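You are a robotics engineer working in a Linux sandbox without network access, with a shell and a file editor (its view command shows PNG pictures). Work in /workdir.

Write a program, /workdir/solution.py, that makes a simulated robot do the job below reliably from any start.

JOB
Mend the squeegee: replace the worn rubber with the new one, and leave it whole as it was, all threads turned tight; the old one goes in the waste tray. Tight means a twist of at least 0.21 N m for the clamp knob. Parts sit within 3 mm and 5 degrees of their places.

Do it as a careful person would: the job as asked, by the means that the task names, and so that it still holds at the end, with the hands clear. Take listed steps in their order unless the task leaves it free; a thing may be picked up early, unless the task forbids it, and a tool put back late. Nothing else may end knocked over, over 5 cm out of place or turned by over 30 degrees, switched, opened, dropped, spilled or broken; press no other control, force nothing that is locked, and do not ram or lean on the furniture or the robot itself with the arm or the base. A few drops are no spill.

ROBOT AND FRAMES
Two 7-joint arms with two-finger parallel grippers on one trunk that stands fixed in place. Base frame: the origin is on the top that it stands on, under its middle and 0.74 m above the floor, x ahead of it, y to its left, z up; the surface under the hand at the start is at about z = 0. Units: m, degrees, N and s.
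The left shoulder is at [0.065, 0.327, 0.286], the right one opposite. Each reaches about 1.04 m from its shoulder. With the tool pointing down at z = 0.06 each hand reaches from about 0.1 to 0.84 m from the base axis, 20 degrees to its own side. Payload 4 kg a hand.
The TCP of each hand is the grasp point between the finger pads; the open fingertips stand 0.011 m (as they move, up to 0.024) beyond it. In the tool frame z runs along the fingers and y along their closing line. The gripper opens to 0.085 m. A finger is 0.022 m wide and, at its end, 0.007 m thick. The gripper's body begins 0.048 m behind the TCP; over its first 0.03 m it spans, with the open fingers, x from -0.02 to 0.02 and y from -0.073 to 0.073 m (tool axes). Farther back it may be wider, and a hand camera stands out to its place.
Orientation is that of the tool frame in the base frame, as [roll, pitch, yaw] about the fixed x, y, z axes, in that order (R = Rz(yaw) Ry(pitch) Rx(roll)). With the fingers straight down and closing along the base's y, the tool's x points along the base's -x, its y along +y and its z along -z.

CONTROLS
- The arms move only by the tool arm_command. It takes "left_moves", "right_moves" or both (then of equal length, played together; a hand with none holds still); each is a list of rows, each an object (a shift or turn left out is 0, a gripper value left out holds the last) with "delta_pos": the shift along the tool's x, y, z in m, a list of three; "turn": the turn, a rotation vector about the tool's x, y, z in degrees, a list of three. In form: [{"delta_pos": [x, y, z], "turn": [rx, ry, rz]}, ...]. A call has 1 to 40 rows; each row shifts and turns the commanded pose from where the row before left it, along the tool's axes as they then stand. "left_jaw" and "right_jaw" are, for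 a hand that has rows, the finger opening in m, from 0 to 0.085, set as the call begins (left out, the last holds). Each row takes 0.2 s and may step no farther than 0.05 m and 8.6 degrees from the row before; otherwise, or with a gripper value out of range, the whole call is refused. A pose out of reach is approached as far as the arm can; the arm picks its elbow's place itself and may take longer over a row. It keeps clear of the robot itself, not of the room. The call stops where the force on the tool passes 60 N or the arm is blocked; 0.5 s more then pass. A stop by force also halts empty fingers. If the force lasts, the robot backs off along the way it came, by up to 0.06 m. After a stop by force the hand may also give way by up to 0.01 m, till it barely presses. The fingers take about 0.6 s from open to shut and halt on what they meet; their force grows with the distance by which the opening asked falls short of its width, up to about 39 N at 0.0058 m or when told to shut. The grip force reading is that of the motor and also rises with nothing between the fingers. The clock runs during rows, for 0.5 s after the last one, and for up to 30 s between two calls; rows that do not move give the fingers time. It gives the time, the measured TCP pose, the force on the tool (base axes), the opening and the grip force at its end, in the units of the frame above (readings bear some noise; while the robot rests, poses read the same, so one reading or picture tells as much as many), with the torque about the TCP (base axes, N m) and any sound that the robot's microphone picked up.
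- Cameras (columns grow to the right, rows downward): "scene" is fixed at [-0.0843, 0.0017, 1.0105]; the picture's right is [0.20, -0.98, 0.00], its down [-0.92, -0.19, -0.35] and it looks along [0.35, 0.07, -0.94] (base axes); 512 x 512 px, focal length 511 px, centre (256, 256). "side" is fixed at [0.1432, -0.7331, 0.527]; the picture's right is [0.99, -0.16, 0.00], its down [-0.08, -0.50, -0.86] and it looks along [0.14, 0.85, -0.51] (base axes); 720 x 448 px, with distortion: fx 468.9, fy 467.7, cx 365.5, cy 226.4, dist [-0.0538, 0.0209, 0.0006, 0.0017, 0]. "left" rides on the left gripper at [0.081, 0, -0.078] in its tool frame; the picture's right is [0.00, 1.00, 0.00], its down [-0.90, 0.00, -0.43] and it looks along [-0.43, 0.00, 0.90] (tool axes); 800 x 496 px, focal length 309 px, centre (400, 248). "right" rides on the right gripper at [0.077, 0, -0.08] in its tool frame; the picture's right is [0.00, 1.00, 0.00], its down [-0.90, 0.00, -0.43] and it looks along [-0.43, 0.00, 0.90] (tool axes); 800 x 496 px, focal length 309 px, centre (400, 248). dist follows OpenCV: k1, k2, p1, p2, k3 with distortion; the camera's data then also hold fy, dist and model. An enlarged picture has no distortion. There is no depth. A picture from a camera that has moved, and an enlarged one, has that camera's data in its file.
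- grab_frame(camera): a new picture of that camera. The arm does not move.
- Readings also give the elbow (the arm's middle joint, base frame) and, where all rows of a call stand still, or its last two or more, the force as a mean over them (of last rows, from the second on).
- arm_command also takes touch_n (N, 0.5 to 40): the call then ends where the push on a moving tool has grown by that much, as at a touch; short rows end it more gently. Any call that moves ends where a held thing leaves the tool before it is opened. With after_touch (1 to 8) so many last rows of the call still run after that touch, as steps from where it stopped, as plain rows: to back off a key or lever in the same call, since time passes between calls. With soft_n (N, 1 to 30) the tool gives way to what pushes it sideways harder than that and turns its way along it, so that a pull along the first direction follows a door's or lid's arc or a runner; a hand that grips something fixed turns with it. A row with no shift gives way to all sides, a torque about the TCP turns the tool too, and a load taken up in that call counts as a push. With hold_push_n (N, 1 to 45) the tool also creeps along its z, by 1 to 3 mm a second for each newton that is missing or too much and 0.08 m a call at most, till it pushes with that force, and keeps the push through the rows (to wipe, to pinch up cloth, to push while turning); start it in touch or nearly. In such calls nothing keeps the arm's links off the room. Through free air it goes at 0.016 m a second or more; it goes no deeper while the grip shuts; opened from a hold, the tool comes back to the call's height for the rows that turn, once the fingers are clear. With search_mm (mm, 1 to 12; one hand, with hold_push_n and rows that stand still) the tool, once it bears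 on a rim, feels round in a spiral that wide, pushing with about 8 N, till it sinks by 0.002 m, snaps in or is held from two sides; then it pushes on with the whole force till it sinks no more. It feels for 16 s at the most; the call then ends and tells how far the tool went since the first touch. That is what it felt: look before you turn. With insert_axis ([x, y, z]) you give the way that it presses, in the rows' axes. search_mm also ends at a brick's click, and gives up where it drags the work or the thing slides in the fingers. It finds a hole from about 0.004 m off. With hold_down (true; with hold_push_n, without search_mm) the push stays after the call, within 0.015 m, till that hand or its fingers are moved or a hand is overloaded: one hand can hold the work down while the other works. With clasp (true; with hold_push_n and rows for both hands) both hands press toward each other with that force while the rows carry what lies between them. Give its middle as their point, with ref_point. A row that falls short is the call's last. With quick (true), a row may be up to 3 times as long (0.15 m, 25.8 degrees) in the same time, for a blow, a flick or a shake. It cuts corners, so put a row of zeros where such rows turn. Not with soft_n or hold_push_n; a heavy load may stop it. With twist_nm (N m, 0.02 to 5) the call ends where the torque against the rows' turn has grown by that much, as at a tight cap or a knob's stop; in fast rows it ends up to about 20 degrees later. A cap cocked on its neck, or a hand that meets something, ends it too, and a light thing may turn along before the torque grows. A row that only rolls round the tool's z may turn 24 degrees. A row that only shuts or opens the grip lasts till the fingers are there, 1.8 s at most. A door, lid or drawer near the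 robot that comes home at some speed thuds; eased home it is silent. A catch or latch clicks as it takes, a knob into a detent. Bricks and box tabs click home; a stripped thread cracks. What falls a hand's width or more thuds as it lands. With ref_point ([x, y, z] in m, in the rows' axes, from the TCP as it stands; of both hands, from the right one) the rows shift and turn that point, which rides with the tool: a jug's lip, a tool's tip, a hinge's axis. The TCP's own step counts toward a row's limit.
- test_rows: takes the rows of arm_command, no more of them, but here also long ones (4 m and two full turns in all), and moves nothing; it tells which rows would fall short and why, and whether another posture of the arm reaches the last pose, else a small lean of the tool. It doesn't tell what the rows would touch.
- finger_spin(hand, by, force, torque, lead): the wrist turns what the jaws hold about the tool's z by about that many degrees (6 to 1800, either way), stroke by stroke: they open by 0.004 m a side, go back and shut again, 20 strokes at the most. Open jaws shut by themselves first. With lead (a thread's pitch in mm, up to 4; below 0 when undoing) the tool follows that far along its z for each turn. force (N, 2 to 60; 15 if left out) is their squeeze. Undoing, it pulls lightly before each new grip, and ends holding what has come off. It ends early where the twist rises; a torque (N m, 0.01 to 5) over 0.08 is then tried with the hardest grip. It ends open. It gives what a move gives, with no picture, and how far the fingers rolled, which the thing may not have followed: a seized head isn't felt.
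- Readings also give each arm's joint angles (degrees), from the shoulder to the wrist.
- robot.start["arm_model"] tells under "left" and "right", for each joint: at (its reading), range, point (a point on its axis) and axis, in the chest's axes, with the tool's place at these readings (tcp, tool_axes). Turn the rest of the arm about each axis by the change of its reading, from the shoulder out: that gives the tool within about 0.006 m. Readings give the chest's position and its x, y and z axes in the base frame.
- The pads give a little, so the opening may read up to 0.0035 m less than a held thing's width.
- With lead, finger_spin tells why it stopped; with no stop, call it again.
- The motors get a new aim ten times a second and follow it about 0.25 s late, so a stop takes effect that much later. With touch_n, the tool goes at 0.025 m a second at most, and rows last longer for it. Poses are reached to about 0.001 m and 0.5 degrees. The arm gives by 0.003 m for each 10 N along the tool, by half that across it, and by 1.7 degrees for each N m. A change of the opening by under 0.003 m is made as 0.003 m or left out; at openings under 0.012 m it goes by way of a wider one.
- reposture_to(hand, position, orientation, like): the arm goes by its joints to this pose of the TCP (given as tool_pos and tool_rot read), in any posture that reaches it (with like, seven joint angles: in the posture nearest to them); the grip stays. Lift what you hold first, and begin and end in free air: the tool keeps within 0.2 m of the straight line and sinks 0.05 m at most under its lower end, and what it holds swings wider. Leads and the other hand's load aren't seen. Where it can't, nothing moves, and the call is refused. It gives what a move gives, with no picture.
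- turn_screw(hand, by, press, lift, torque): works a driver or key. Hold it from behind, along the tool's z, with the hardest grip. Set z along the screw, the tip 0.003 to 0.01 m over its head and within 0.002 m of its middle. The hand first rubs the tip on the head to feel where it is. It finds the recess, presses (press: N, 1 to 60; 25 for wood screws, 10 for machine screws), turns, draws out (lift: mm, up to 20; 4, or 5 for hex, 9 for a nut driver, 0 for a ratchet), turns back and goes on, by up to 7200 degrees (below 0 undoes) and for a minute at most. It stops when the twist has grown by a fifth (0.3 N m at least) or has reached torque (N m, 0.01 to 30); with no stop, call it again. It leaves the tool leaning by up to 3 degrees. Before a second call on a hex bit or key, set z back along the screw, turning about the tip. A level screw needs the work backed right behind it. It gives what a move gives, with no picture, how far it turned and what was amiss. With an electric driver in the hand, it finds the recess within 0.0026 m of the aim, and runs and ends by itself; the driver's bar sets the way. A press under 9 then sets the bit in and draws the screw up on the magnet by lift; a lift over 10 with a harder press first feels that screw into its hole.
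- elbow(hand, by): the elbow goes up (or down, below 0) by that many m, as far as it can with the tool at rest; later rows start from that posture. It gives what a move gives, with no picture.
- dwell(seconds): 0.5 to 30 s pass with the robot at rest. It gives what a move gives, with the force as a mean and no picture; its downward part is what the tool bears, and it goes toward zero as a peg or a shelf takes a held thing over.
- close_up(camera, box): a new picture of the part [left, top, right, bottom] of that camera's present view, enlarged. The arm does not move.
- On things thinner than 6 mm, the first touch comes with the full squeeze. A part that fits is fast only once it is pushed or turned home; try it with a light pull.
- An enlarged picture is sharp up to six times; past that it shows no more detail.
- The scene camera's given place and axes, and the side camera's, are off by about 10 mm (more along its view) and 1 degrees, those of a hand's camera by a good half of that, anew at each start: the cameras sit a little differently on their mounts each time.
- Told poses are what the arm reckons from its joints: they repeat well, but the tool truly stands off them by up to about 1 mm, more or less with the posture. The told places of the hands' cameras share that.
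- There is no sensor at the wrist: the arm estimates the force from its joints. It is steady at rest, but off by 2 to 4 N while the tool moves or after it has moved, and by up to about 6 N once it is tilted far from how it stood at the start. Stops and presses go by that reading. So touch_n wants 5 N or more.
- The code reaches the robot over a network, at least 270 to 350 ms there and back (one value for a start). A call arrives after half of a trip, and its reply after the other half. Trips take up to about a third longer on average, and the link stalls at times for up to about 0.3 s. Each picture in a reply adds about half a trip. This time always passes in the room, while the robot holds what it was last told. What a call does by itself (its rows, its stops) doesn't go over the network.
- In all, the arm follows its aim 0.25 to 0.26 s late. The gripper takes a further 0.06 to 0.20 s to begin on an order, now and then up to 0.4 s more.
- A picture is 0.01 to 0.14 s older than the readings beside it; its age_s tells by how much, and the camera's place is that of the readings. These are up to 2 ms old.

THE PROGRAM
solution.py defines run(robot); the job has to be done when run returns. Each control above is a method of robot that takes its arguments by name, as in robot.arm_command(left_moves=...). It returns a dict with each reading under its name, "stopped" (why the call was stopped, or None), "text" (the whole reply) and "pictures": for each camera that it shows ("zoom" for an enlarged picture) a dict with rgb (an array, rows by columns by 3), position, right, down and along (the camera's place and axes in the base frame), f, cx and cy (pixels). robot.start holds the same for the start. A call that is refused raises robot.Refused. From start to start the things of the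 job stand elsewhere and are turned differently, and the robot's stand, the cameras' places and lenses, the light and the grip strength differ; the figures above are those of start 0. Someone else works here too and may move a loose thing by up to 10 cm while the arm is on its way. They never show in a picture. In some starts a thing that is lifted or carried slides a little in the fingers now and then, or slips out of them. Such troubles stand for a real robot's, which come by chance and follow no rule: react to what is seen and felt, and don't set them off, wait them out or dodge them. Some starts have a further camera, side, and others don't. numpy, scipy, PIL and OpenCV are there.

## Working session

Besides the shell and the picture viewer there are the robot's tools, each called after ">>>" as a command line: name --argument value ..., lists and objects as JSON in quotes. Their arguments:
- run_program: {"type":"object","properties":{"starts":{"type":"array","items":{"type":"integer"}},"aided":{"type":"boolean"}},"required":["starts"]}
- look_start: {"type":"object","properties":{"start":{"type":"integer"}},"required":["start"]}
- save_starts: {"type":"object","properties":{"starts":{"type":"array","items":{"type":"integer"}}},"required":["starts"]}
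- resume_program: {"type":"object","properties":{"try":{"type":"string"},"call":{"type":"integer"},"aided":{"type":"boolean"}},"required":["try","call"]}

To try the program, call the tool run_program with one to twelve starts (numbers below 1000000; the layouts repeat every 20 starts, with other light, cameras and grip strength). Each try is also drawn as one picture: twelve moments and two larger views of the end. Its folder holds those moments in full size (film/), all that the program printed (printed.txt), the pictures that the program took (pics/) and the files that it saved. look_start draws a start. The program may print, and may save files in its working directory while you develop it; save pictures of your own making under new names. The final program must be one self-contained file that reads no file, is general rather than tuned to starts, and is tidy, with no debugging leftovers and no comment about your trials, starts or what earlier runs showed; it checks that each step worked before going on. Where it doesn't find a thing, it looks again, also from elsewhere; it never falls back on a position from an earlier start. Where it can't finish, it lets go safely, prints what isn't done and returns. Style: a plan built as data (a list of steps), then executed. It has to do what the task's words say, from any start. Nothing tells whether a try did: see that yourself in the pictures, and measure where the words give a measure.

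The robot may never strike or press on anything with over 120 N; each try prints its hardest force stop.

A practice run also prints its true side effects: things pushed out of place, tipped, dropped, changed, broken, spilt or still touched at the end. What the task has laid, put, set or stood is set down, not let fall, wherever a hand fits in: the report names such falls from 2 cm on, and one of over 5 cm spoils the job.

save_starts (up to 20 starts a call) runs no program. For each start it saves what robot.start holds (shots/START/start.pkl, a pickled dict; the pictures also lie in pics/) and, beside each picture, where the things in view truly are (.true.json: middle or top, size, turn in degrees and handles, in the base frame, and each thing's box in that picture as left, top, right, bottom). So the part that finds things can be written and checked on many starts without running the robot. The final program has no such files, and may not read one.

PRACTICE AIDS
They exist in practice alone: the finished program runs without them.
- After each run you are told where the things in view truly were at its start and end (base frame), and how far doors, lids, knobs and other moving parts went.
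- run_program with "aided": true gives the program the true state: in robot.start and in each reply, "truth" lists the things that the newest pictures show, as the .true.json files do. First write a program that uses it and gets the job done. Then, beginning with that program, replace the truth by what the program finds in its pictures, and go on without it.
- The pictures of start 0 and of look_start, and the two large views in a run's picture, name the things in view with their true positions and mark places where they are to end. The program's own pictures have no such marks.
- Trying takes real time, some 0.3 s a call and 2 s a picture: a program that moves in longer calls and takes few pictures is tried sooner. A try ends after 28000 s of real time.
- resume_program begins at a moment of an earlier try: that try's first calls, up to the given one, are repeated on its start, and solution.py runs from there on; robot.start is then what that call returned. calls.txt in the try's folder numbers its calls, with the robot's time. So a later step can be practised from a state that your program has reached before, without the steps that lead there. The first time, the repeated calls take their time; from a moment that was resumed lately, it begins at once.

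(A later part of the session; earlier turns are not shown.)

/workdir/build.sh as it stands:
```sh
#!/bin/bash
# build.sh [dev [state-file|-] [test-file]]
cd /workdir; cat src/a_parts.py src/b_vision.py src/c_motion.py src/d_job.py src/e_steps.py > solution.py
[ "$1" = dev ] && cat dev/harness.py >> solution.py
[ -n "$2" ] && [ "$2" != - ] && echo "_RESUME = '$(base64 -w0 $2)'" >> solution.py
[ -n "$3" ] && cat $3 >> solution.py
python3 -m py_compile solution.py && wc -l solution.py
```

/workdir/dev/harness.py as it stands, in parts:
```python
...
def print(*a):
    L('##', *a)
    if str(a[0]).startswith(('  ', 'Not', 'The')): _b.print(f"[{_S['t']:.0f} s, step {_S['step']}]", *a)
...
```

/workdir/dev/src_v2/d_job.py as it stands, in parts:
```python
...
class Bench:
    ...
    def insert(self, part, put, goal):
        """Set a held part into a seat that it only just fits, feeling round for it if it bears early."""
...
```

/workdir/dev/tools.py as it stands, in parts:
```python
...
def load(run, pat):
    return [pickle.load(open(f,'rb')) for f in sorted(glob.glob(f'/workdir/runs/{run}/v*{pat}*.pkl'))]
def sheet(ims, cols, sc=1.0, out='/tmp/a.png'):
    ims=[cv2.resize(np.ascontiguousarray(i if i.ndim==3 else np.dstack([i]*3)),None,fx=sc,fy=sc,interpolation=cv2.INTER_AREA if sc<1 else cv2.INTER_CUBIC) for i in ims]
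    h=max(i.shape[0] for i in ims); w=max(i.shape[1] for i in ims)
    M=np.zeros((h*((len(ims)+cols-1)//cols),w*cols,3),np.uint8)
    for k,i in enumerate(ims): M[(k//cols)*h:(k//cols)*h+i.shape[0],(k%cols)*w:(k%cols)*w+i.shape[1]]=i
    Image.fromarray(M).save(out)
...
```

View /tmp/a.png

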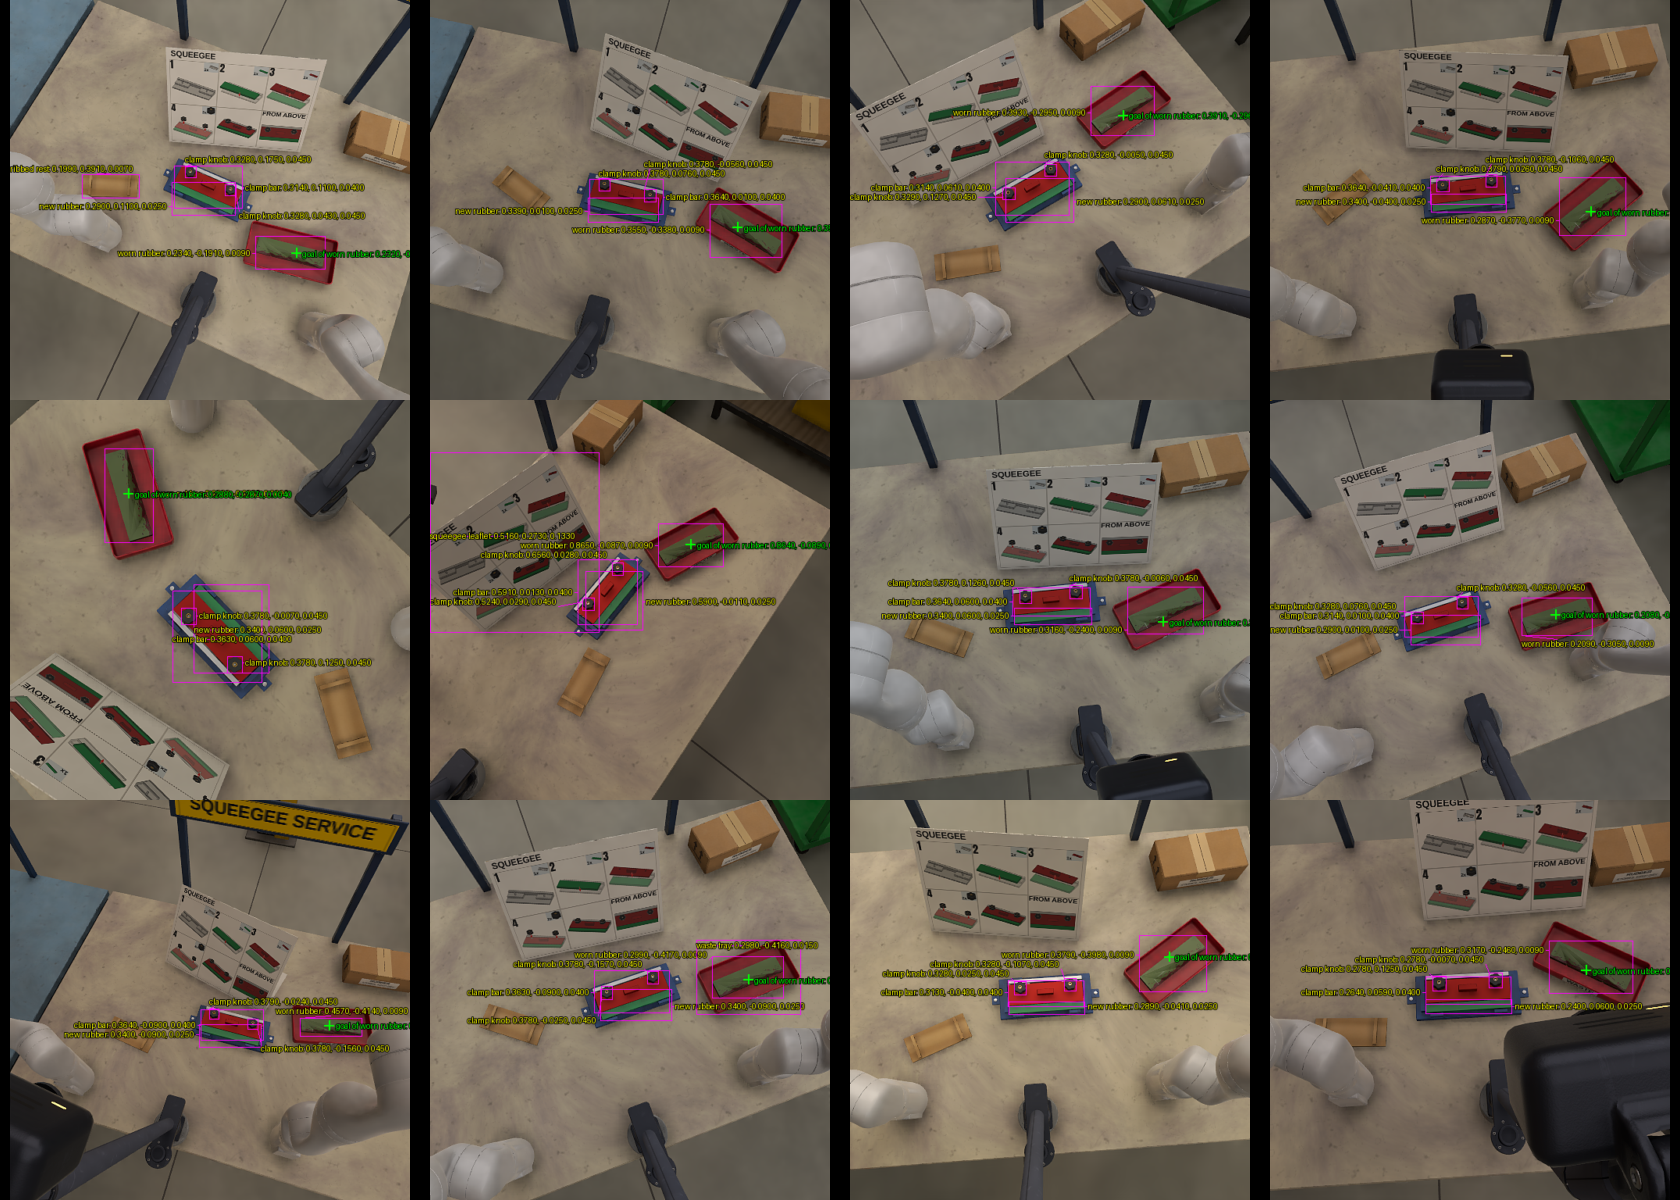

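View /workdir/runs/030_start316/film.png

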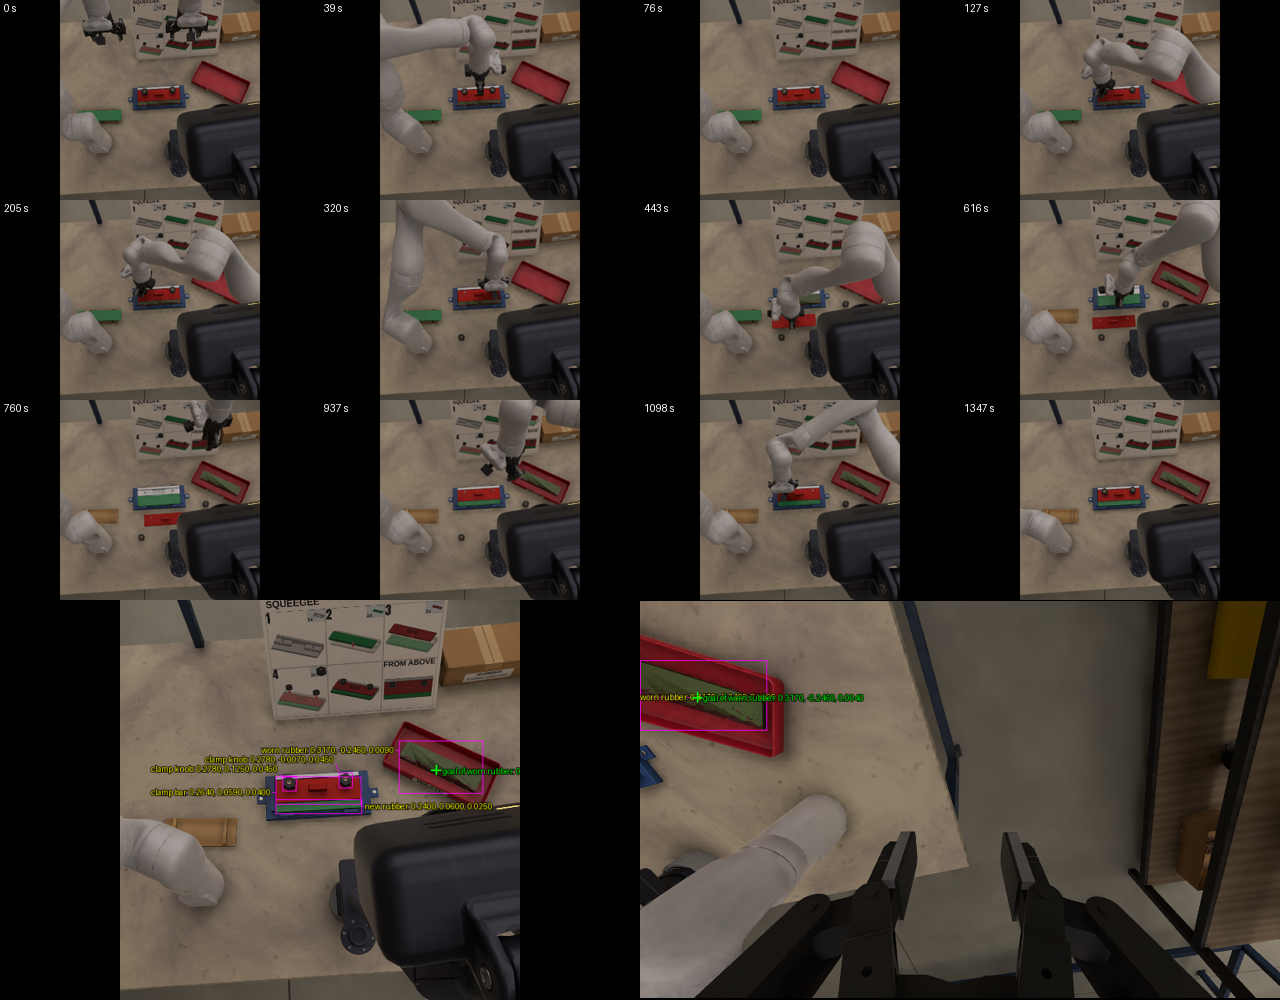

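```bash
cd /workdir; for s in 1 2 13; do echo "=== $s"; n=$(grep -n "DROP" runs/028_start$s/log.txt | tail -1 | cut -d: -f1); tail -n +$n runs/028_start$s/log.txt | cut -c1-215 | head -48; done; ./build.sh dev
```

```text
=== 1
[1094 #689] DROP first knob 8 11 [343.   98.1  78.3]
[1097 #691] ##    TEST drop
[1107 #700]   sight first knob NONE
[1121 #713]   sight first knob at [360.  241.1   1.6] ypr -8.3 180.0 0.0 ASKEW ERR [-1.  -0.9  1.1] 6.7 tilt 180
[1121 #713]   state 14 put_on
[1121 #714]   choose right cost 7.4 ([351.0, 241.0, 26.0], 0, -25, 0) ([215.0, 239.0, 29.0], 0, 47, 0)
[1135 #723]   sight first knob at [359.5 241.5   1. ] ypr -37.2 180.0 0.0 ASKEW ERR [-1.5 -0.5  0.5] -22.2 tilt 180
[1143 #725]   lower [-0.2  0.1  2.4] [-0.2  0.1 -0.2] [62, 61, -24, 72, 57, 57, 71]
[1145 #727]   in hand w=0.0307 [ -3.3  -0.1 -25.3] [ -34.6 -159.3  -15. ] first knob at [359.5 241.5   1. ] ypr -37.2 -180.0 0.0 ASKEW ERR [-1.5 -0.5  0.5] -22.2 tilt 180
[1150 #729]   in hand w=0.0307 [ -3.3  -0.1 -25.3] [ -34.6 -159.3  -15. ] first knob at [195.8 240.1  32.6] ypr -12.9 -111.5 -35.2 ASKEW ERR [0.8 0.1 0.7] 28.1 tilt 108
[1154 #731]   settle [-0.5  0.1  0.4] [-0.  -0.4  0.2]
[1157 #732]   > arm_command stopped in row 12 (right hand): touch
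[1157 #732]   lower [-0.1 -0.1  5.7] [-0.   0.2  0.2] [42, 85, -56, 41, 14, 87, 112]
[1161 #737]   > test_rows right hand would fall short: row 1 (row 1: joint 4 at its end (1 is at the shoulder); short by 0.017 m and 0.0 degrees; no clear posture reaches the last pose from here; it does with the to
[1167 #742]   sight first knob at [199.7 241.1  13.7] ypr 180.0 90.0 0.0 ASKEW ERR [ 0.2  0.1 -1.3] 90.0 tilt 90
[1167 #742] ##    the first knob does not lie as expected
[1172 #744]   state 14 put_on
[1172 #745]   choose right cost 10.8 ([204.0, 241.0, 34.0], 0, -5, 0) ([215.0, 239.0, 29.0], 0, 47, 0)
[1178 #750]   > test_rows right hand would fall short: row 1 (row 1: the arm would meet the other arm; short by 0.031 m and 0.0 degrees; no clear posture reaches the last pose from here; it does with the tool turned
[1184 #755]   sight first knob at [197.  240.5  18. ] ypr 181.8 90.0 0.0 ASKEW ERR [-2.5 -0.2  3. ] -88.2 tilt 90
[1191 #757]   lower [ 0.3  0.3 -0.9] [-0.2 -0.2  0.4] [61, 58, -35, 75, 42, 58, 76]
[1194 #759]   in hand w=0.0307 [ -6.2  -0.3 -17.1] [180.2  84.9   0.4] first knob at [197.  240.5  18. ] ypr 181.8 90.0 -0.0 ASKEW ERR [-1.5 -0.2  3. ] 82.8 tilt 92
[1198 #761]   in hand w=0.0307 [ -6.2  -0.3 -17.1] [180.2  84.9   0.4] first knob at [197.1 239.6  36.4] ypr 180.5 37.9 0.3 ASKEW ERR [ 1.6 -0.3  3.2] -20.5 tilt 42
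[1201 #763]   settle [ 0.4 -0.6  0.4] [0.2 0.  0.3]
[1204 #764]   > arm_command stopped in row 9 (right hand): touch
[1205 #765]   > arm_command stopped in row 4 (right hand): touch
[1205 #765]   lower [ 0.3 -0.9  8.1] [-0.3  0.1  0.3] [42, 85, -56, 42, 14, 87, 111]
[1210 #770]   > test_rows right hand would fall short: row 1 (row 1: joint 4 at its end (1 is at the shoulder); short by 0.015 m and 0.0 degrees; no clear posture reaches the last pose from here; it does with the to
[1216 #775]   sight first knob at [196.5 250.4  19.8] ypr 170.8 42.0 0.0 ASKEW ERR [ 0.4  0.3 -1. ] -27.2 tilt 41
[1216 #775] ##    the first knob does not lie as expected
[1220 #777]   state 14 put_on
[1233 #782]   retired right [-55, 2, 20, 95, -1, 83, 60]
[1233 #782] ##    no hand reaches there
[1233 #782]   state 14 put_on
[1233 #782] ##    no hand reaches there
[1233 #782]   state 14 put_on
[1233 #782] ##    no hand reaches there
[1233 #782]   state 14 put_on
[1233 #782] ##    no hand reaches there
[1233 #782]   state 14 put_on
[1233 #782] ##    no hand reaches there
[1233 #782]   state 14 put_on
[1233 #782] ##    no hand reaches there
[1233 #782]   state 14 put_on
[1233 #782] ##    no hand reaches there
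[1233 #782] ## Not done put_on
[1233 #782] Traceback (most recent call last):
  File "solution.py", line 1675, in run
=== 2
[1292 #807] DROP first knob 0 7 [148.   85.1  68.4]
[1295 #809] ##    TEST drop
[1306 #818]   sight first knob at [133.1  70.8  16. ] ypr 208.7 90.0 0.0 ASKEW ERR [-0.7  0.9  1. ] 88.7 tilt 90
[1306 #818]   state 14 put_on
[1320 #823]   retired right [-51, 2, 24, 95, -1, 83, 61]
[1320 #823] ##    no hand reaches there
[1320 #823]   state 14 put_on
[1320 #823] ##    no hand reaches there
[1320 #823]   state 14 put_on
[1320 #823] ##    no hand reaches there
[1320 #823]   state 14 put_on
[1320 #823] ##    no hand reaches there
[1320 #823]   state 14 put_on
[1320 #823] ##    no hand reaches there
[1320 #823]   state 14 put_on
[1320 #823] ##    no hand reaches there
[1320 #823]   state 14 put_on
[1320 #823] ##    no hand reaches there
[1320 #823]   state 14 put_on
[1320 #823] ##    no hand reaches there
[1320 #823] ## Not done put_on
[1320 #823] Traceback (most recent call last):
  File "solution.py", line 1675, in run
    elif _TEST: _TEST(Mending(robot))
                ~~~~~^^^^^^^^^^^^^^^^
  File "solution.py", line 1717, in _TEST
    _go(job, job.put_on, k); _go(job, job.clear_away, k)
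    ~~~^^^^^^^^^^^^^^^^^^^^
  File "solution.py", line 1708, in _go
    print('Not done', action.__name__); job.retire(); raise SystemError('test failed')
                                                      ^^^^^^^^^^^^^^^^^^^^^^^^^^^^^^^^
SystemError: test failed

=== 13
[1144 #704] DROP first knob 5 14 [189.6 -61.4  72.2]
[1147 #706] ##    TEST drop
[1157 #715]   sight first knob NONE
[1171 #728]   sight first knob at [130.6 -38.1  21. ] ypr 0.0 0.0 0.0 ERR [-0.4 -0.1 -0.5] 3.0 tilt 0
[1171 #728]   state 14 put_on
[1171 #729]   choose left cost 0.8 ([131.0, -38.0, 32.0], 160, 0, 0) ([278.0, 25.0, 72.0], 120, 0, 0)
[1179 #732]   stud [278.6  25.2  48. ] [0.2 0.2 0. ]
[1184 #736]   sight first knob at [130.8 -38.3  21. ] ypr 0.0 0.0 0.0 ERR [-0.2 -0.3 -0.5] 3.0 tilt 0
[1188 #738]   > arm_command stopped in row 3 (left hand): touch
[1188 #738]   lower [ 0.  -1.4 19.7] [0.1 0.1 0.5] [76, 33, -4, 119, 4, 27, -63]
[1188 #738] ##    the fingers met something over the first knob
[1191 #740]   state 14 put_on
[1191 #741]   choose left cost 1.0 ([131.0, -38.0, 32.0], 180, 0, 0) ([278.0, 25.0, 72.0], 120, 0, 0)
[1195 #744]   stud [278.4  25.2  48. ] [0.  0.2 0. ]
[1201 #748]   sight first knob at [130.8 -38.1  21. ] ypr 0.0 0.0 0.0 ERR [-0.2 -0.1 -0.5] 3.0 tilt 0
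[1205 #750]   > arm_command stopped in row 4 (left hand): touch
[1205 #750]   lower [-0.3 -4.2 18.6] [-0.   0.4  1.1] [80, 33, 0, 120, 0, 26, -79]
[1205 #750] ##    the fingers met something over the first knob
[1208 #752]   state 14 put_on
[1208 #753]   choose left cost 0.7 ([131.0, -38.0, 32.0], 160, 0, 0) ([278.0, 25.0, 72.0], 120, 0, 0)
[1213 #756]   stud [279.   25.2  48. ] [0.6 0.2 0. ]
[1218 #760]   sight first knob at [130.7 -38.1  21. ] ypr 0.0 0.0 0.0 ERR [-0.3 -0.1 -0.5] 3.0 tilt 0
[1222 #762]   > arm_command stopped in row 3 (left hand): touch
[1222 #762]   lower [-0.2 -1.  19.7] [0.1 0.2 0.5] [76, 33, -4, 119, 5, 27, -64]
[1222 #762] ##    the fingers met something over the first knob
[1224 #764]   state 14 put_on
[1238 #769]   retired left [-30, 2, 47, 96, -1, 83, 62]
[1238 #770]   choose right cost 2.8 ([131.0, -38.0, 32.0], -160, 0, 0) ([278.0, 25.0, 72.0], 0, 0, 0)
[1251 #777]   stud [278.4  25.   48. ] [ 0. -0.  0.]
[1260 #782]   sight first knob at [130.6 -38.   21. ] ypr 0.0 0.0 0.0 ERR [-0.4  0.  -0.5] 3.0 tilt 0
[1264 #784]   > arm_command stopped in row 3 (right hand): touch
[1264 #784]   lower [ 0.   0.9 19.3] [ 0.1 -0.3  0.1] [77, 28, 2, 133, -3, 20, -53]
[1264 #784] ##    the fingers met something over the first knob
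[1267 #786]   state 14 put_on
[1267 #787]   choose right cost 3.0 ([131.0, -38.0, 32.0], -180, 0, 0) ([278.0, 25.0, 72.0], 0, 0, 0)
[1275 #791]   stud [278.6  25.2  48. ] [0.2 0.2 0. ]
[1285 #796]   sight first knob at [130.9 -38.3  21. ] ypr 0.0 0.0 0.0 ERR [-0.1 -0.3 -0.5] 3.0 tilt 0
[1288 #798]   > arm_command stopped in row 3 (right hand): touch
[1288 #798]   lower [-0.4  1.4 19.5] [-0.3  0.2 -0.2] [80, 28, 4, 133, -6, 19, -70]
[1288 #798] ##    the fingers met something over the first knob
[1291 #800]   state 14 put_on
[1291 #801]   choose right cost 3.9 ([131.0, -38.0, 32.0], -200, 0, 0) ([278.0, 25.0, 72.0], 0, 0, 0)
[1300 #805]   stud [278.2  25.   48. ] [-0.2 -0.   0. ]
[1310 #810]   sight first knob at [130.9 -38.3  21. ] ypr 0.0 0.0 0.0 ERR [-0.1 -0.3 -0.5] 3.0 tilt 0
[1314 #812]   > arm_command stopped in row 3 (right hand): touch
[1314 #812]   lower [ 0.4  0.5 19.2] [ 0.  -0.1  0. ] [81, 28, 6, 133, -9, 20, -86]
[1314 #812] ##    the fingers met something over the first knob
[1317 #814]   state 14 put_on
1687 solution.py
```

>>> run_program --starts '[316,300]' --aided true

```text
start 316: the program ran to its end; ended at 1082 s after 601 calls; force stops 0; side effects: none; picture: runs/031_start316/film.png
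truly, at the start (base frame, m): new rubber middle [0.183, 0.34, 0.019], turned -92.0 degrees; clamp bar middle [0.264, 0.06, 0.04], turned -90.0 degrees; clamp knob middle [0.278, 0.126, 0.045], turned -90.0 degrees; clamp knob middle [0.278, -0.006, 0.045], turned -90.0 degrees; worn rubber middle [0.24, 0.06, 0.025], turned -90.0 degrees; waste top [0.317, -0.245, 0.004], turned -122.0 degrees; squeegee leaflet middle [0.576, -0.048, 0.133], turned -89.0 degrees; squeegee holder middle [0.27, 0.06, 0.032], turned -90.0 degrees; waste tray middle [0.317, -0.245, 0.015], turned -122.0 degrees; ribbed rest middle [0.183, 0.34, 0.007], turned -92.0 degrees
truly, at the end (base frame, m): new rubber middle [0.24, 0.06, 0.025], turned -90.0 degrees; clamp bar middle [0.264, 0.06, 0.04], turned -90.0 degrees; clamp knob middle [0.278, 0.126, 0.045], turned 0.0 degrees; clamp knob middle [0.278, -0.006, 0.045], turned -3.0 degrees; worn rubber middle [0.317, -0.248, 0.009], turned -122.0 degrees; waste top [0.317, -0.246, 0.004], turned -122.0 degrees
[673 s, step 10]    the first knob does not lie as expected
[1082 s, step 14] The squeegee is mended.
real 1106 robot 1081.5

start 300: the program ran to its end; ended at 1010 s after 540 calls; force stops 0; side effects: none; picture: runs/031_start300/film.png
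truly, at the start (base frame, m): new rubber middle [0.199, 0.39, 0.019], turned -66.0 degrees; clamp bar middle [0.314, 0.11, 0.04], turned -90.0 degrees; clamp knob middle [0.328, 0.176, 0.045], turned -90.0 degrees; clamp knob middle [0.328, 0.044, 0.045], turned -90.0 degrees; worn rubber middle [0.29, 0.11, 0.025], turned -90.0 degrees; waste top [0.233, -0.19, 0.004], turned -80.0 degrees; squeegee holder middle [0.32, 0.11, 0.032], turned -90.0 degrees; squeegee leaflet middle [0.567, 0.121, 0.133], turned -71.0 degrees; waste tray middle [0.233, -0.19, 0.015], turned -80.0 degrees; ribbed rest middle [0.199, 0.39, 0.007], turned -66.0 degrees
truly, at the end (base frame, m): new rubber middle [0.29, 0.111, 0.025], turned -90.0 degrees; clamp bar middle [0.313, 0.111, 0.04], turned -90.0 degrees; clamp knob middle [0.328, 0.176, 0.045], turned -5.0 degrees; clamp knob middle [0.328, 0.044, 0.045], turned -14.0 degrees; worn rubber middle [0.234, -0.19, 0.009], turned -80.0 degrees; waste top [0.233, -0.191, 0.004], turned -80.0 degrees; ribbed rest middle [0.199, 0.391, 0.007], turned -67.0 degrees
[574 s, step 9]    what the hand held has slipped out
[616 s, step 9]    what the hand held has slipped out
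[1010 s, step 14] The squeegee is mended.
real 1058 robot 1009.8
```

```bash
cd /workdir; cp dev/clean_v2.py solution.py; ls runs/030_start316 ; ls runs/030_start316/pics | grep png | tr '\n' ' '; echo; awk '$2>600 && $2<950' runs/030_start316/calls.txt | awk '{printf "%s:%s:%s ",$1,$2,substr($4,1,4)}'
```

```text
calls.txt
film
film.png
pics
printed.txt
solution.py
000_left.png 000_right.png 000_scene.png 000_side.png 007_scene.png 016_scene.png 026_zoom.png 030_zoom.png 035_zoom.png 040_zoom.png 045_zoom.png 063_zoom.png 068_zoom.png 073_zoom.png 078_zoom.png 083_zoom.png 088_zoom.png 143_zoom.png 147_zoom.png 153_zoom.png 170_zoom.png 219_zoom.png 223_zoom.png 231_zoom.png 246_right.png 251_right.png 256_right.png 261_right.png 276_left.png 280_left.png 285_left.png 290_left.png 297_left.png 300_left.png 315_right.png 320_right.png 326_right.png 330_right.png 337_right.png 343_right.png 349_right.png 353_right.png 361_right.png 367_zoom.png 370_zoom.png 374_right.png 384_zoom.png 387_zoom.png 392_right.png 408_right.png 414_right.png 418_right.png 425_right.png 432_zoom.png 436_zoom.png 441_zoom.png 447_right.png 452_right.png 457_right.png 472_right.png 477_right.png 481_right.png 489_right.png 504_right.png 509_right.png 514_right.png 520_right.png 535_zoom.png 539_zoom.png 543_zoom.png 548_left.png 553_left.png 557_left.png 564_left.png 578_zoom.png 582_zoom.png 587_zoom.png 591_zoom.png 598_zoom.png 601_zoom.png 685_zoom.png 698_zoom.png 702_zoom.png 708_zoom.png 712_zoom.png 719_zoom.png 722_zoom.png 816_zoom.png 
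309:616.5:arm_ 310:618.0:arm_ 311:619.7:arm_ 312:621.0:dwel 313:621.3:grab 314:621.9:test 315:622.1:test 316:623.3:arm_ 317:624.9:arm_ 318:626.2:dwel 319:626.5:clos 320:627.0:test 321:628.2:dwel 322:628.5:clos 323:630.7:arm_ 324:631.9:arm_ 325:633.1:dwel 326:633.4:grab 327:635.0:arm_ 328:636.6:arm_ 329:638.2:arm_ 330:639.6:arm_ 331:641.4:arm_ 332:641.7:test 333:642.0:test 334:644.1:arm_ 335:645.4:dwel 336:645.7:clos 337:646.2:test 338:647.5:dwel 339:647.8:clos 340:649.9:arm_ 341:651.1:arm_ 342:652.4:dwel 343:652.7:grab 344:654.1:arm_ 345:655.5:arm_ 346:658.0:arm_ 347:660.2:arm_ 348:662.5:arm_ 349:664.9:arm_ 350:667.8:arm_ 351:668.5:test 352:671.5:arm_ 353:673.6:arm_ 354:676.0:arm_ 355:678.9:arm_ 356:681.5:arm_ 357:682.7:arm_ 358:684.0:dwel 359:684.3:grab 360:685.9:arm_ 361:687.7:arm_ 362:689.6:arm_ 363:690.9:dwel 364:691.1:grab 365:692.7:arm_ 366:694.1:arm_ 367:695.4:dwel 368:695.7:grab 369:697.4:arm_ 370:699.0:arm_ 371:701.3:arm_ 372:702.5:arm_ 373:704.2:arm_ 374:705.5:dwel 375:705.8:grab 376:706.2:test 377:706.5:test 378:707.9:arm_ 379:713.2:arm_ 380:714.8:arm_ 381:716.1:dwel 382:716.4:clos 383:716.9:test 384:718.5:arm_ 385:719.9:dwel 386:720.1:clos 387:720.6:test 388:722.3:arm_ 389:723.6:dwel 390:723.9:clos 391:729.3:arm_ 392:734.6:arm_ 393:736.6:arm_ 394:737.7:arm_ 395:739.0:dwel 396:739.4:grab 397:741.0:arm_ 398:742.5:arm_ 399:744.0:arm_ 400:745.3:dwel 401:745.6:grab 402:747.5:arm_ 403:748.9:arm_ 404:750.5:arm_ 405:751.8:dwel 406:752.1:grab 407:757.1:arm_ 408:760.1:arm_ 409:762.3:arm_ 410:764.5:arm_ 411:766.9:arm_ 412:767.5:test 413:770.4:arm_ 414:772.6:arm_ 415:774.8:arm_ 416:777.8:arm_ 417:780.2:arm_ 418:781.4:arm_ 419:782.7:dwel 420:783.0:grab 421:784.8:arm_ 422:786.6:arm_ 423:788.3:arm_ 424:789.6:dwel 425:790.0:grab 426:791.5:arm_ 427:792.7:arm_ 428:794.0:dwel 429:794.3:grab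 430:796.2:arm_ 431:797.9:arm_ 432:800.2:arm_ 433:801.6:arm_ 434:803.2:arm_ 435:804.6:dwel 436:804.9:grab 437:806.4:arm_ 438:808.8:arm_ 439:811.1:arm_ 440:813.5:arm_ 441:815.7:arm_ 442:817.9:arm_ 443:818.5:test 444:820.9:arm_ 445:823.0:arm_ 446:825.2:arm_ 447:827.5:arm_ 448:829.8:arm_ 449:831.0:arm_ 450:832.4:dwel 451:832.6:grab 452:834.2:arm_ 453:835.8:arm_ 454:837.5:arm_ 455:838.8:dwel 456:839.1:grab 457:840.7:arm_ 458:842.5:arm_ 459:843.8:dwel 460:844.1:grab 461:845.9:arm_ 462:848.1:arm_ 463:849.2:arm_ 464:850.8:arm_ 465:852.1:dwel 466:852.4:grab 467:853.8:arm_ 468:856.2:arm_ 469:859.1:arm_ 470:861.3:arm_ 471:863.5:arm_ 472:865.9:arm_ 473:866.3:test 474:866.6:test 475:868.8:arm_ 476:870.9:arm_ 477:872.9:arm_ 478:875.0:arm_ 479:877.0:arm_ 480:878.3:dwel 481:878.6:clos 482:879.1:test 483:880.7:arm_ 484:882.0:dwel 485:882.3:clos 486:882.8:test 487:884.4:arm_ 488:885.7:dwel 489:886.0:clos 490:888.0:arm_ 491:889.2:arm_ 492:890.5:dwel 493:890.9:grab 494:892.4:arm_ 495:894.0:arm_ 496:895.4:arm_ 497:896.7:dwel 498:897.0:grab 499:898.8:arm_ 500:901.6:arm_ 501:902.9:dwel 502:903.2:grab 503:904.9:arm_ 504:906.5:arm_ 505:910.7:arm_ 506:912.5:arm_ 507:914.2:arm_ 508:915.5:dwel 509:915.8:grab 510:918.2:arm_ 511:920.4:arm_ 512:922.4:arm_ 513:924.5:arm_ 514:926.6:arm_ 515:926.9:test 516:929.8:arm_ 517:931.8:arm_ 518:933.9:arm_ 519:936.7:arm_ 520:939.3:arm_ 521:940.5:dwel 522:940.9:clos 523:943.3:arm_ 524:944.5:arm_ 525:945.8:dwel 526:946.1:clos 527:947.6:arm_ 528:949.5:arm_ 
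```

```bash
cd /workdir; cat > /tmp/t.py <<'E'
import sys,glob; sys.path.insert(0,'/workdir/dev')
import tools,cv2,numpy as np
from PIL import Image
fs=[f for f in sorted(glob.glob('runs/030_start316/pics/*.png')) if 360<=int(f.split('/')[-1][:3])<=565 and 'zoom' not in f]
ims=[]
for f in fs:
    im=np.array(Image.open(f).convert('RGB')); cv2.putText(im,f.split('/')[-1],(10,50),0,1.8,(255,255,0),3); ims.append(im)
tools.sheet(ims,4,.5)
E
python3 /tmp/t.py
```

```text
(no output)
```

View /tmp/a.png

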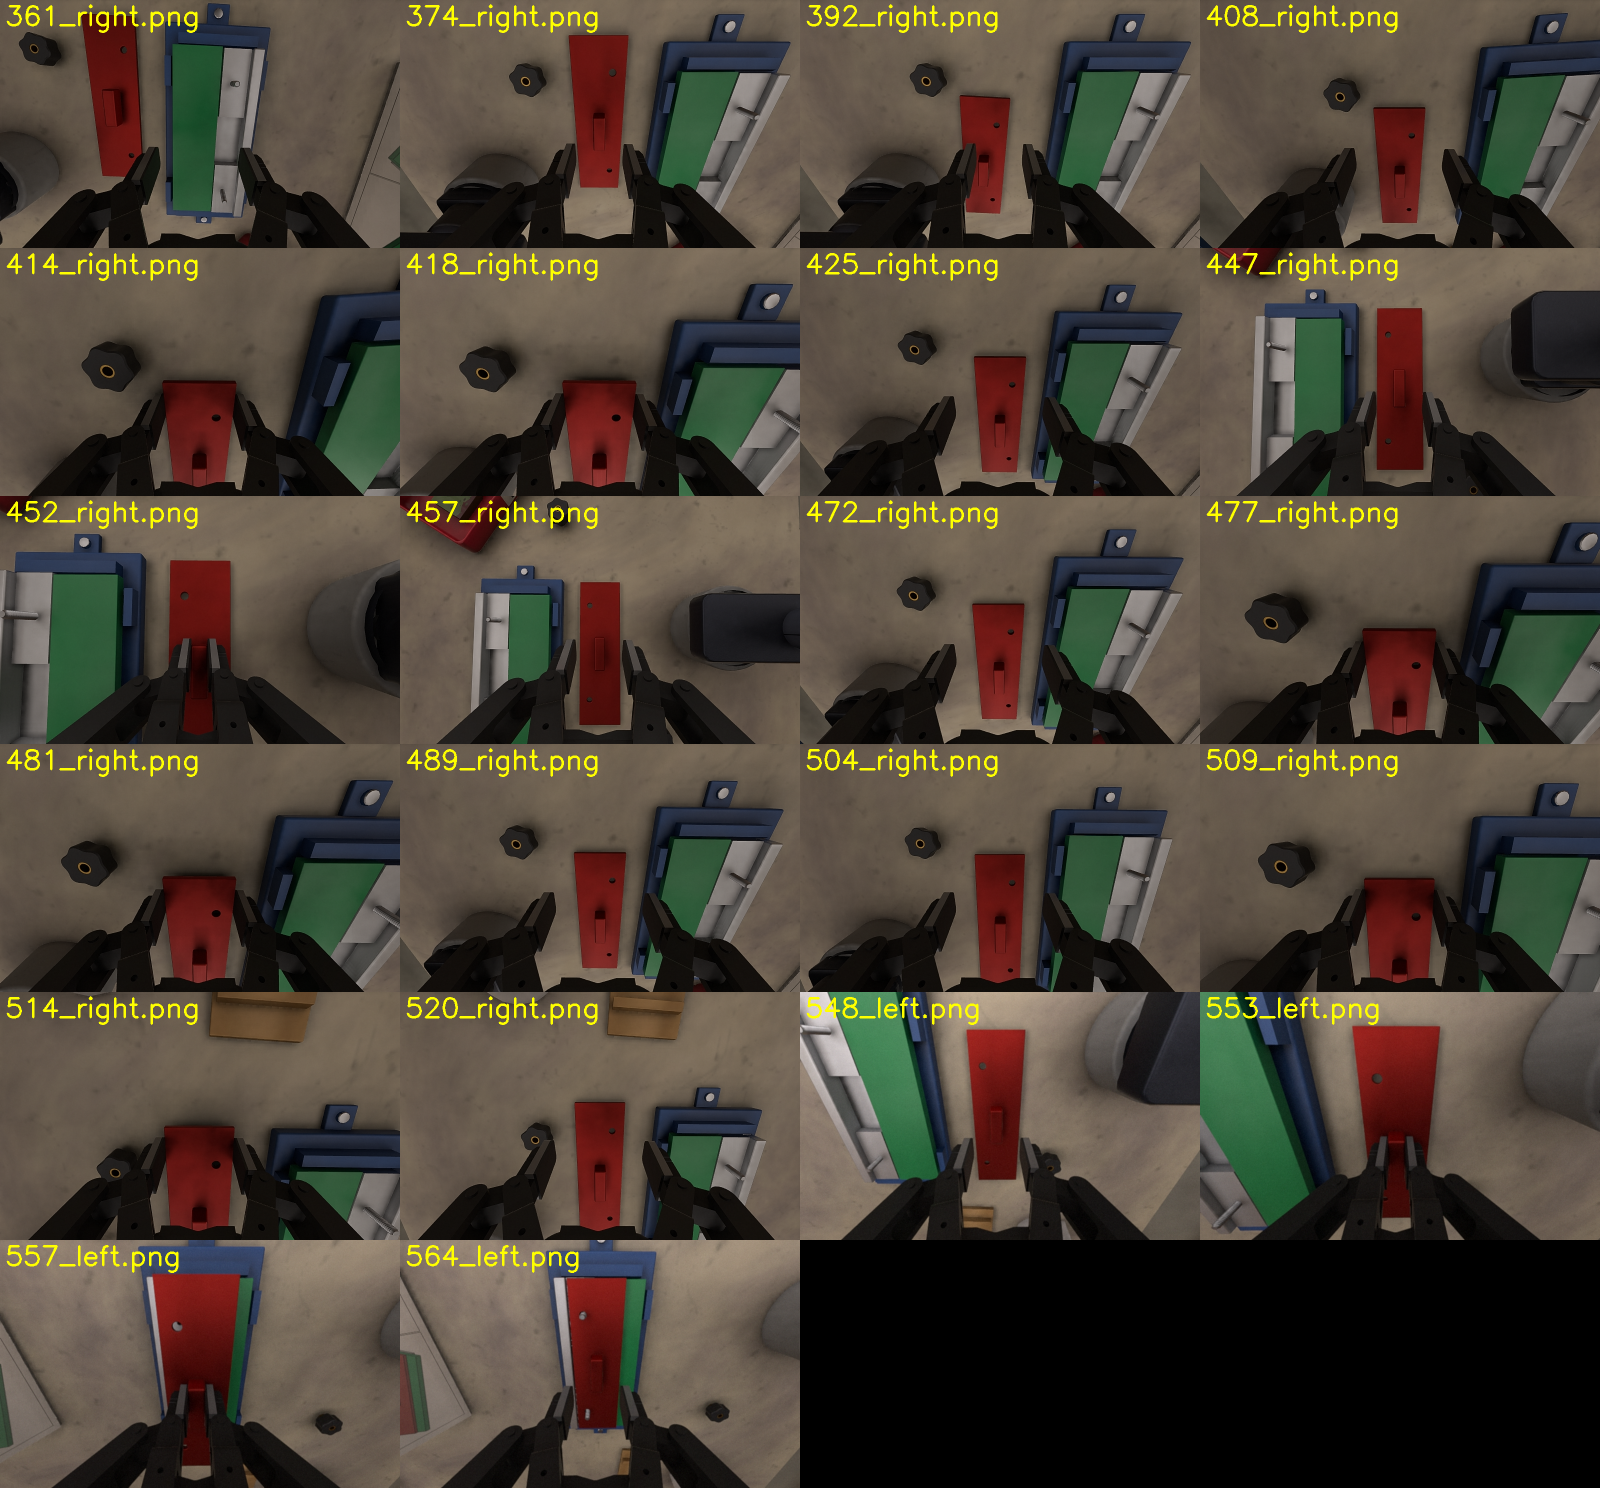

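```bash
cd /workdir; cat > /tmp/t.py <<'E'
import sys,glob,pickle; sys.path.insert(0,'/workdir/dev')
import tools,cv2,numpy as np
ims=[]
for run,lo,hi in (('028_start13',715,750),('028_start2',809,823)):
  for f in sorted(glob.glob(f'runs/{run}/w*.pkl')):
    n=int(f[-8:-4])
    if lo<=n<=hi:
        d=pickle.load(open(f,'rb')); im=d['view']['rgb']; s=min(520/im.shape[1],400/im.shape[0]); im=cv2.resize(im,None,fx=s,fy=s); cv2.putText(im,run[4:]+' '+str(n),(10,30),0,.9,(255,255,0),2); ims.append(im)
  print(run,[(t['centre'],t['tilt']) for t in d['truth']['clamp knob']])
tools.sheet(ims,3,1)
E
python3 /tmp/t.py; grep "second knob at" runs/028_start13/log.txt | tail -1 | cut -c1-150;  grep "second knob at" runs/028_start2/log.txt | tail -1 | cut -c1-150; cat dev/t6.py
```

```text
028_start13 [([0.134, -0.072, 0.015], 90), ([0.131, -0.038, 0.011], 0)]
028_start2 [([0.143, 0.075, 0.015], 90), ([0.134, 0.137, 0.013], 39)]
[464 #230]   sight second knob at [150.1 -41.   21. ] ypr 0.0 0.0 0.0 ERR [ 0.1  0.  -0.5] -46.0 tilt 0
[596 #309]   sight second knob at [173.8 169.4  21. ] ypr 0.0 0.0 0.0 ERR [-0.2 -0.6 -0.5] 70.0 tilt 0
from tools import *
import json, time, sys
exec(src())
np.set_printoptions(precision=2,suppress=True,linewidth=170)
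class Mock:
    Refused=KeyError
    def __init__(s,d): s.start=d
    def grab_frame(s,camera): return s.start
Hand.can_reach=lambda s,*p:True
Bench.retire=lambda s:None
def setup(s):
    d=pickle.load(open(f'../shots/{s}/start.pkl','rb')); T={t['name']:t for f in glob.glob(f'../shots/{s}/pics/*.true.json') for t in json.load(open(f))['things']}
    j=Mending(Mock(d)); h=T['squeegee holder']; j.holder=Place(at(h['centre'],0),h['yaw']); j.look_at_scene(); j.scene_error=find_fixture(j.scene).p-j.holder.p
    j.hands=[hand for hand in j.both if j.holder.local(hand.shoulder)[1]<0.1]
    for hand in j.both: hand.pose=hand.perch(hand.side*75)
    for k in j.knobs: k.place=j.on_stud(k)
    j.bar.place=j.on_holder(0,BAR_Y,BAR_TOP); j.worn.place=j.on_holder(0,SLOT_Y,SLOT_TOP)
    j.new.place=Place(at(T['new rubber']['centre'],.024),T['new rubber']['yaw']); j.rest=Box(j.new.place.backed(-.01),.17,.07); j.tray.place=Place(at(T['waste']['top'],.03),T['waste']['yaw'])
    j.out=[]
    def note(t,part):
        j.out.append(f"{t.hand.name[0]}{t.cost:.1f}({t.take.yaw:.0f}>{t.put.yaw:.0f}/{t.take.pitch:.0f}{'' if 0<=t.hold.grip.aside<.02 else '@%.0f'%(t.hold.grip.aside*1e3)})"); t.hand.pose=t.put; part.place=t.goal
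    def clear_away(part): j.out.append('VIA'); note(j.plan_transfer(part,j.free_spots(part)),part)
    j.note=note; j.clear_away=clear_away
    return j,d
if __name__=='__main__':
  ims=[]
  for s in range(20):
    j,d=setup(s); note=j.note; im=d['pictures']['scene']['rgb'].copy(); t0=time.time()
    def draw(box,col): cv2.polylines(im,[j.scene.pixel(box.corners[[0,1,3,2]]+j.scene_error).astype(np.int32)],True,col,1)
    try:
        for part,sw in ((j.knobs[0],(120,0)),(j.knobs[1],(120,0)),(j.bar,(0,0))):
            t=j.plan_transfer(part,j.free_spots(part),sw); note(t,part); part.wound=0; draw(part.boxes()[0],(255,255,0))
        note(j.plan_move(j.worn,j.tray.place.backed(-.016)),j.worn)
        for c,sp in j.free_spots(j.new)[:2]: draw(Box(sp,.2,.05),(0,255,255))
        note(j.plan_move(j.new,j.on_holder(0,SLOT_Y,SLOT_TOP)),j.new)
        note(j.plan_move(j.bar,j.on_holder(0,BAR_Y,BAR_TOP)),j.bar)
        for k in j.knobs:
            note(j.plan_move(k,j.on_stud(k),(0,-120)),k); note(j.plan_transfer(k,[(0,k.place)],(-120,0)),k)
    except Trouble as e: j.out.append(str(e))
    print(s,*j.out,round(time.time()-t0,1)); ims.append(im[60:])
  sheet(ims,5,0.75)
```

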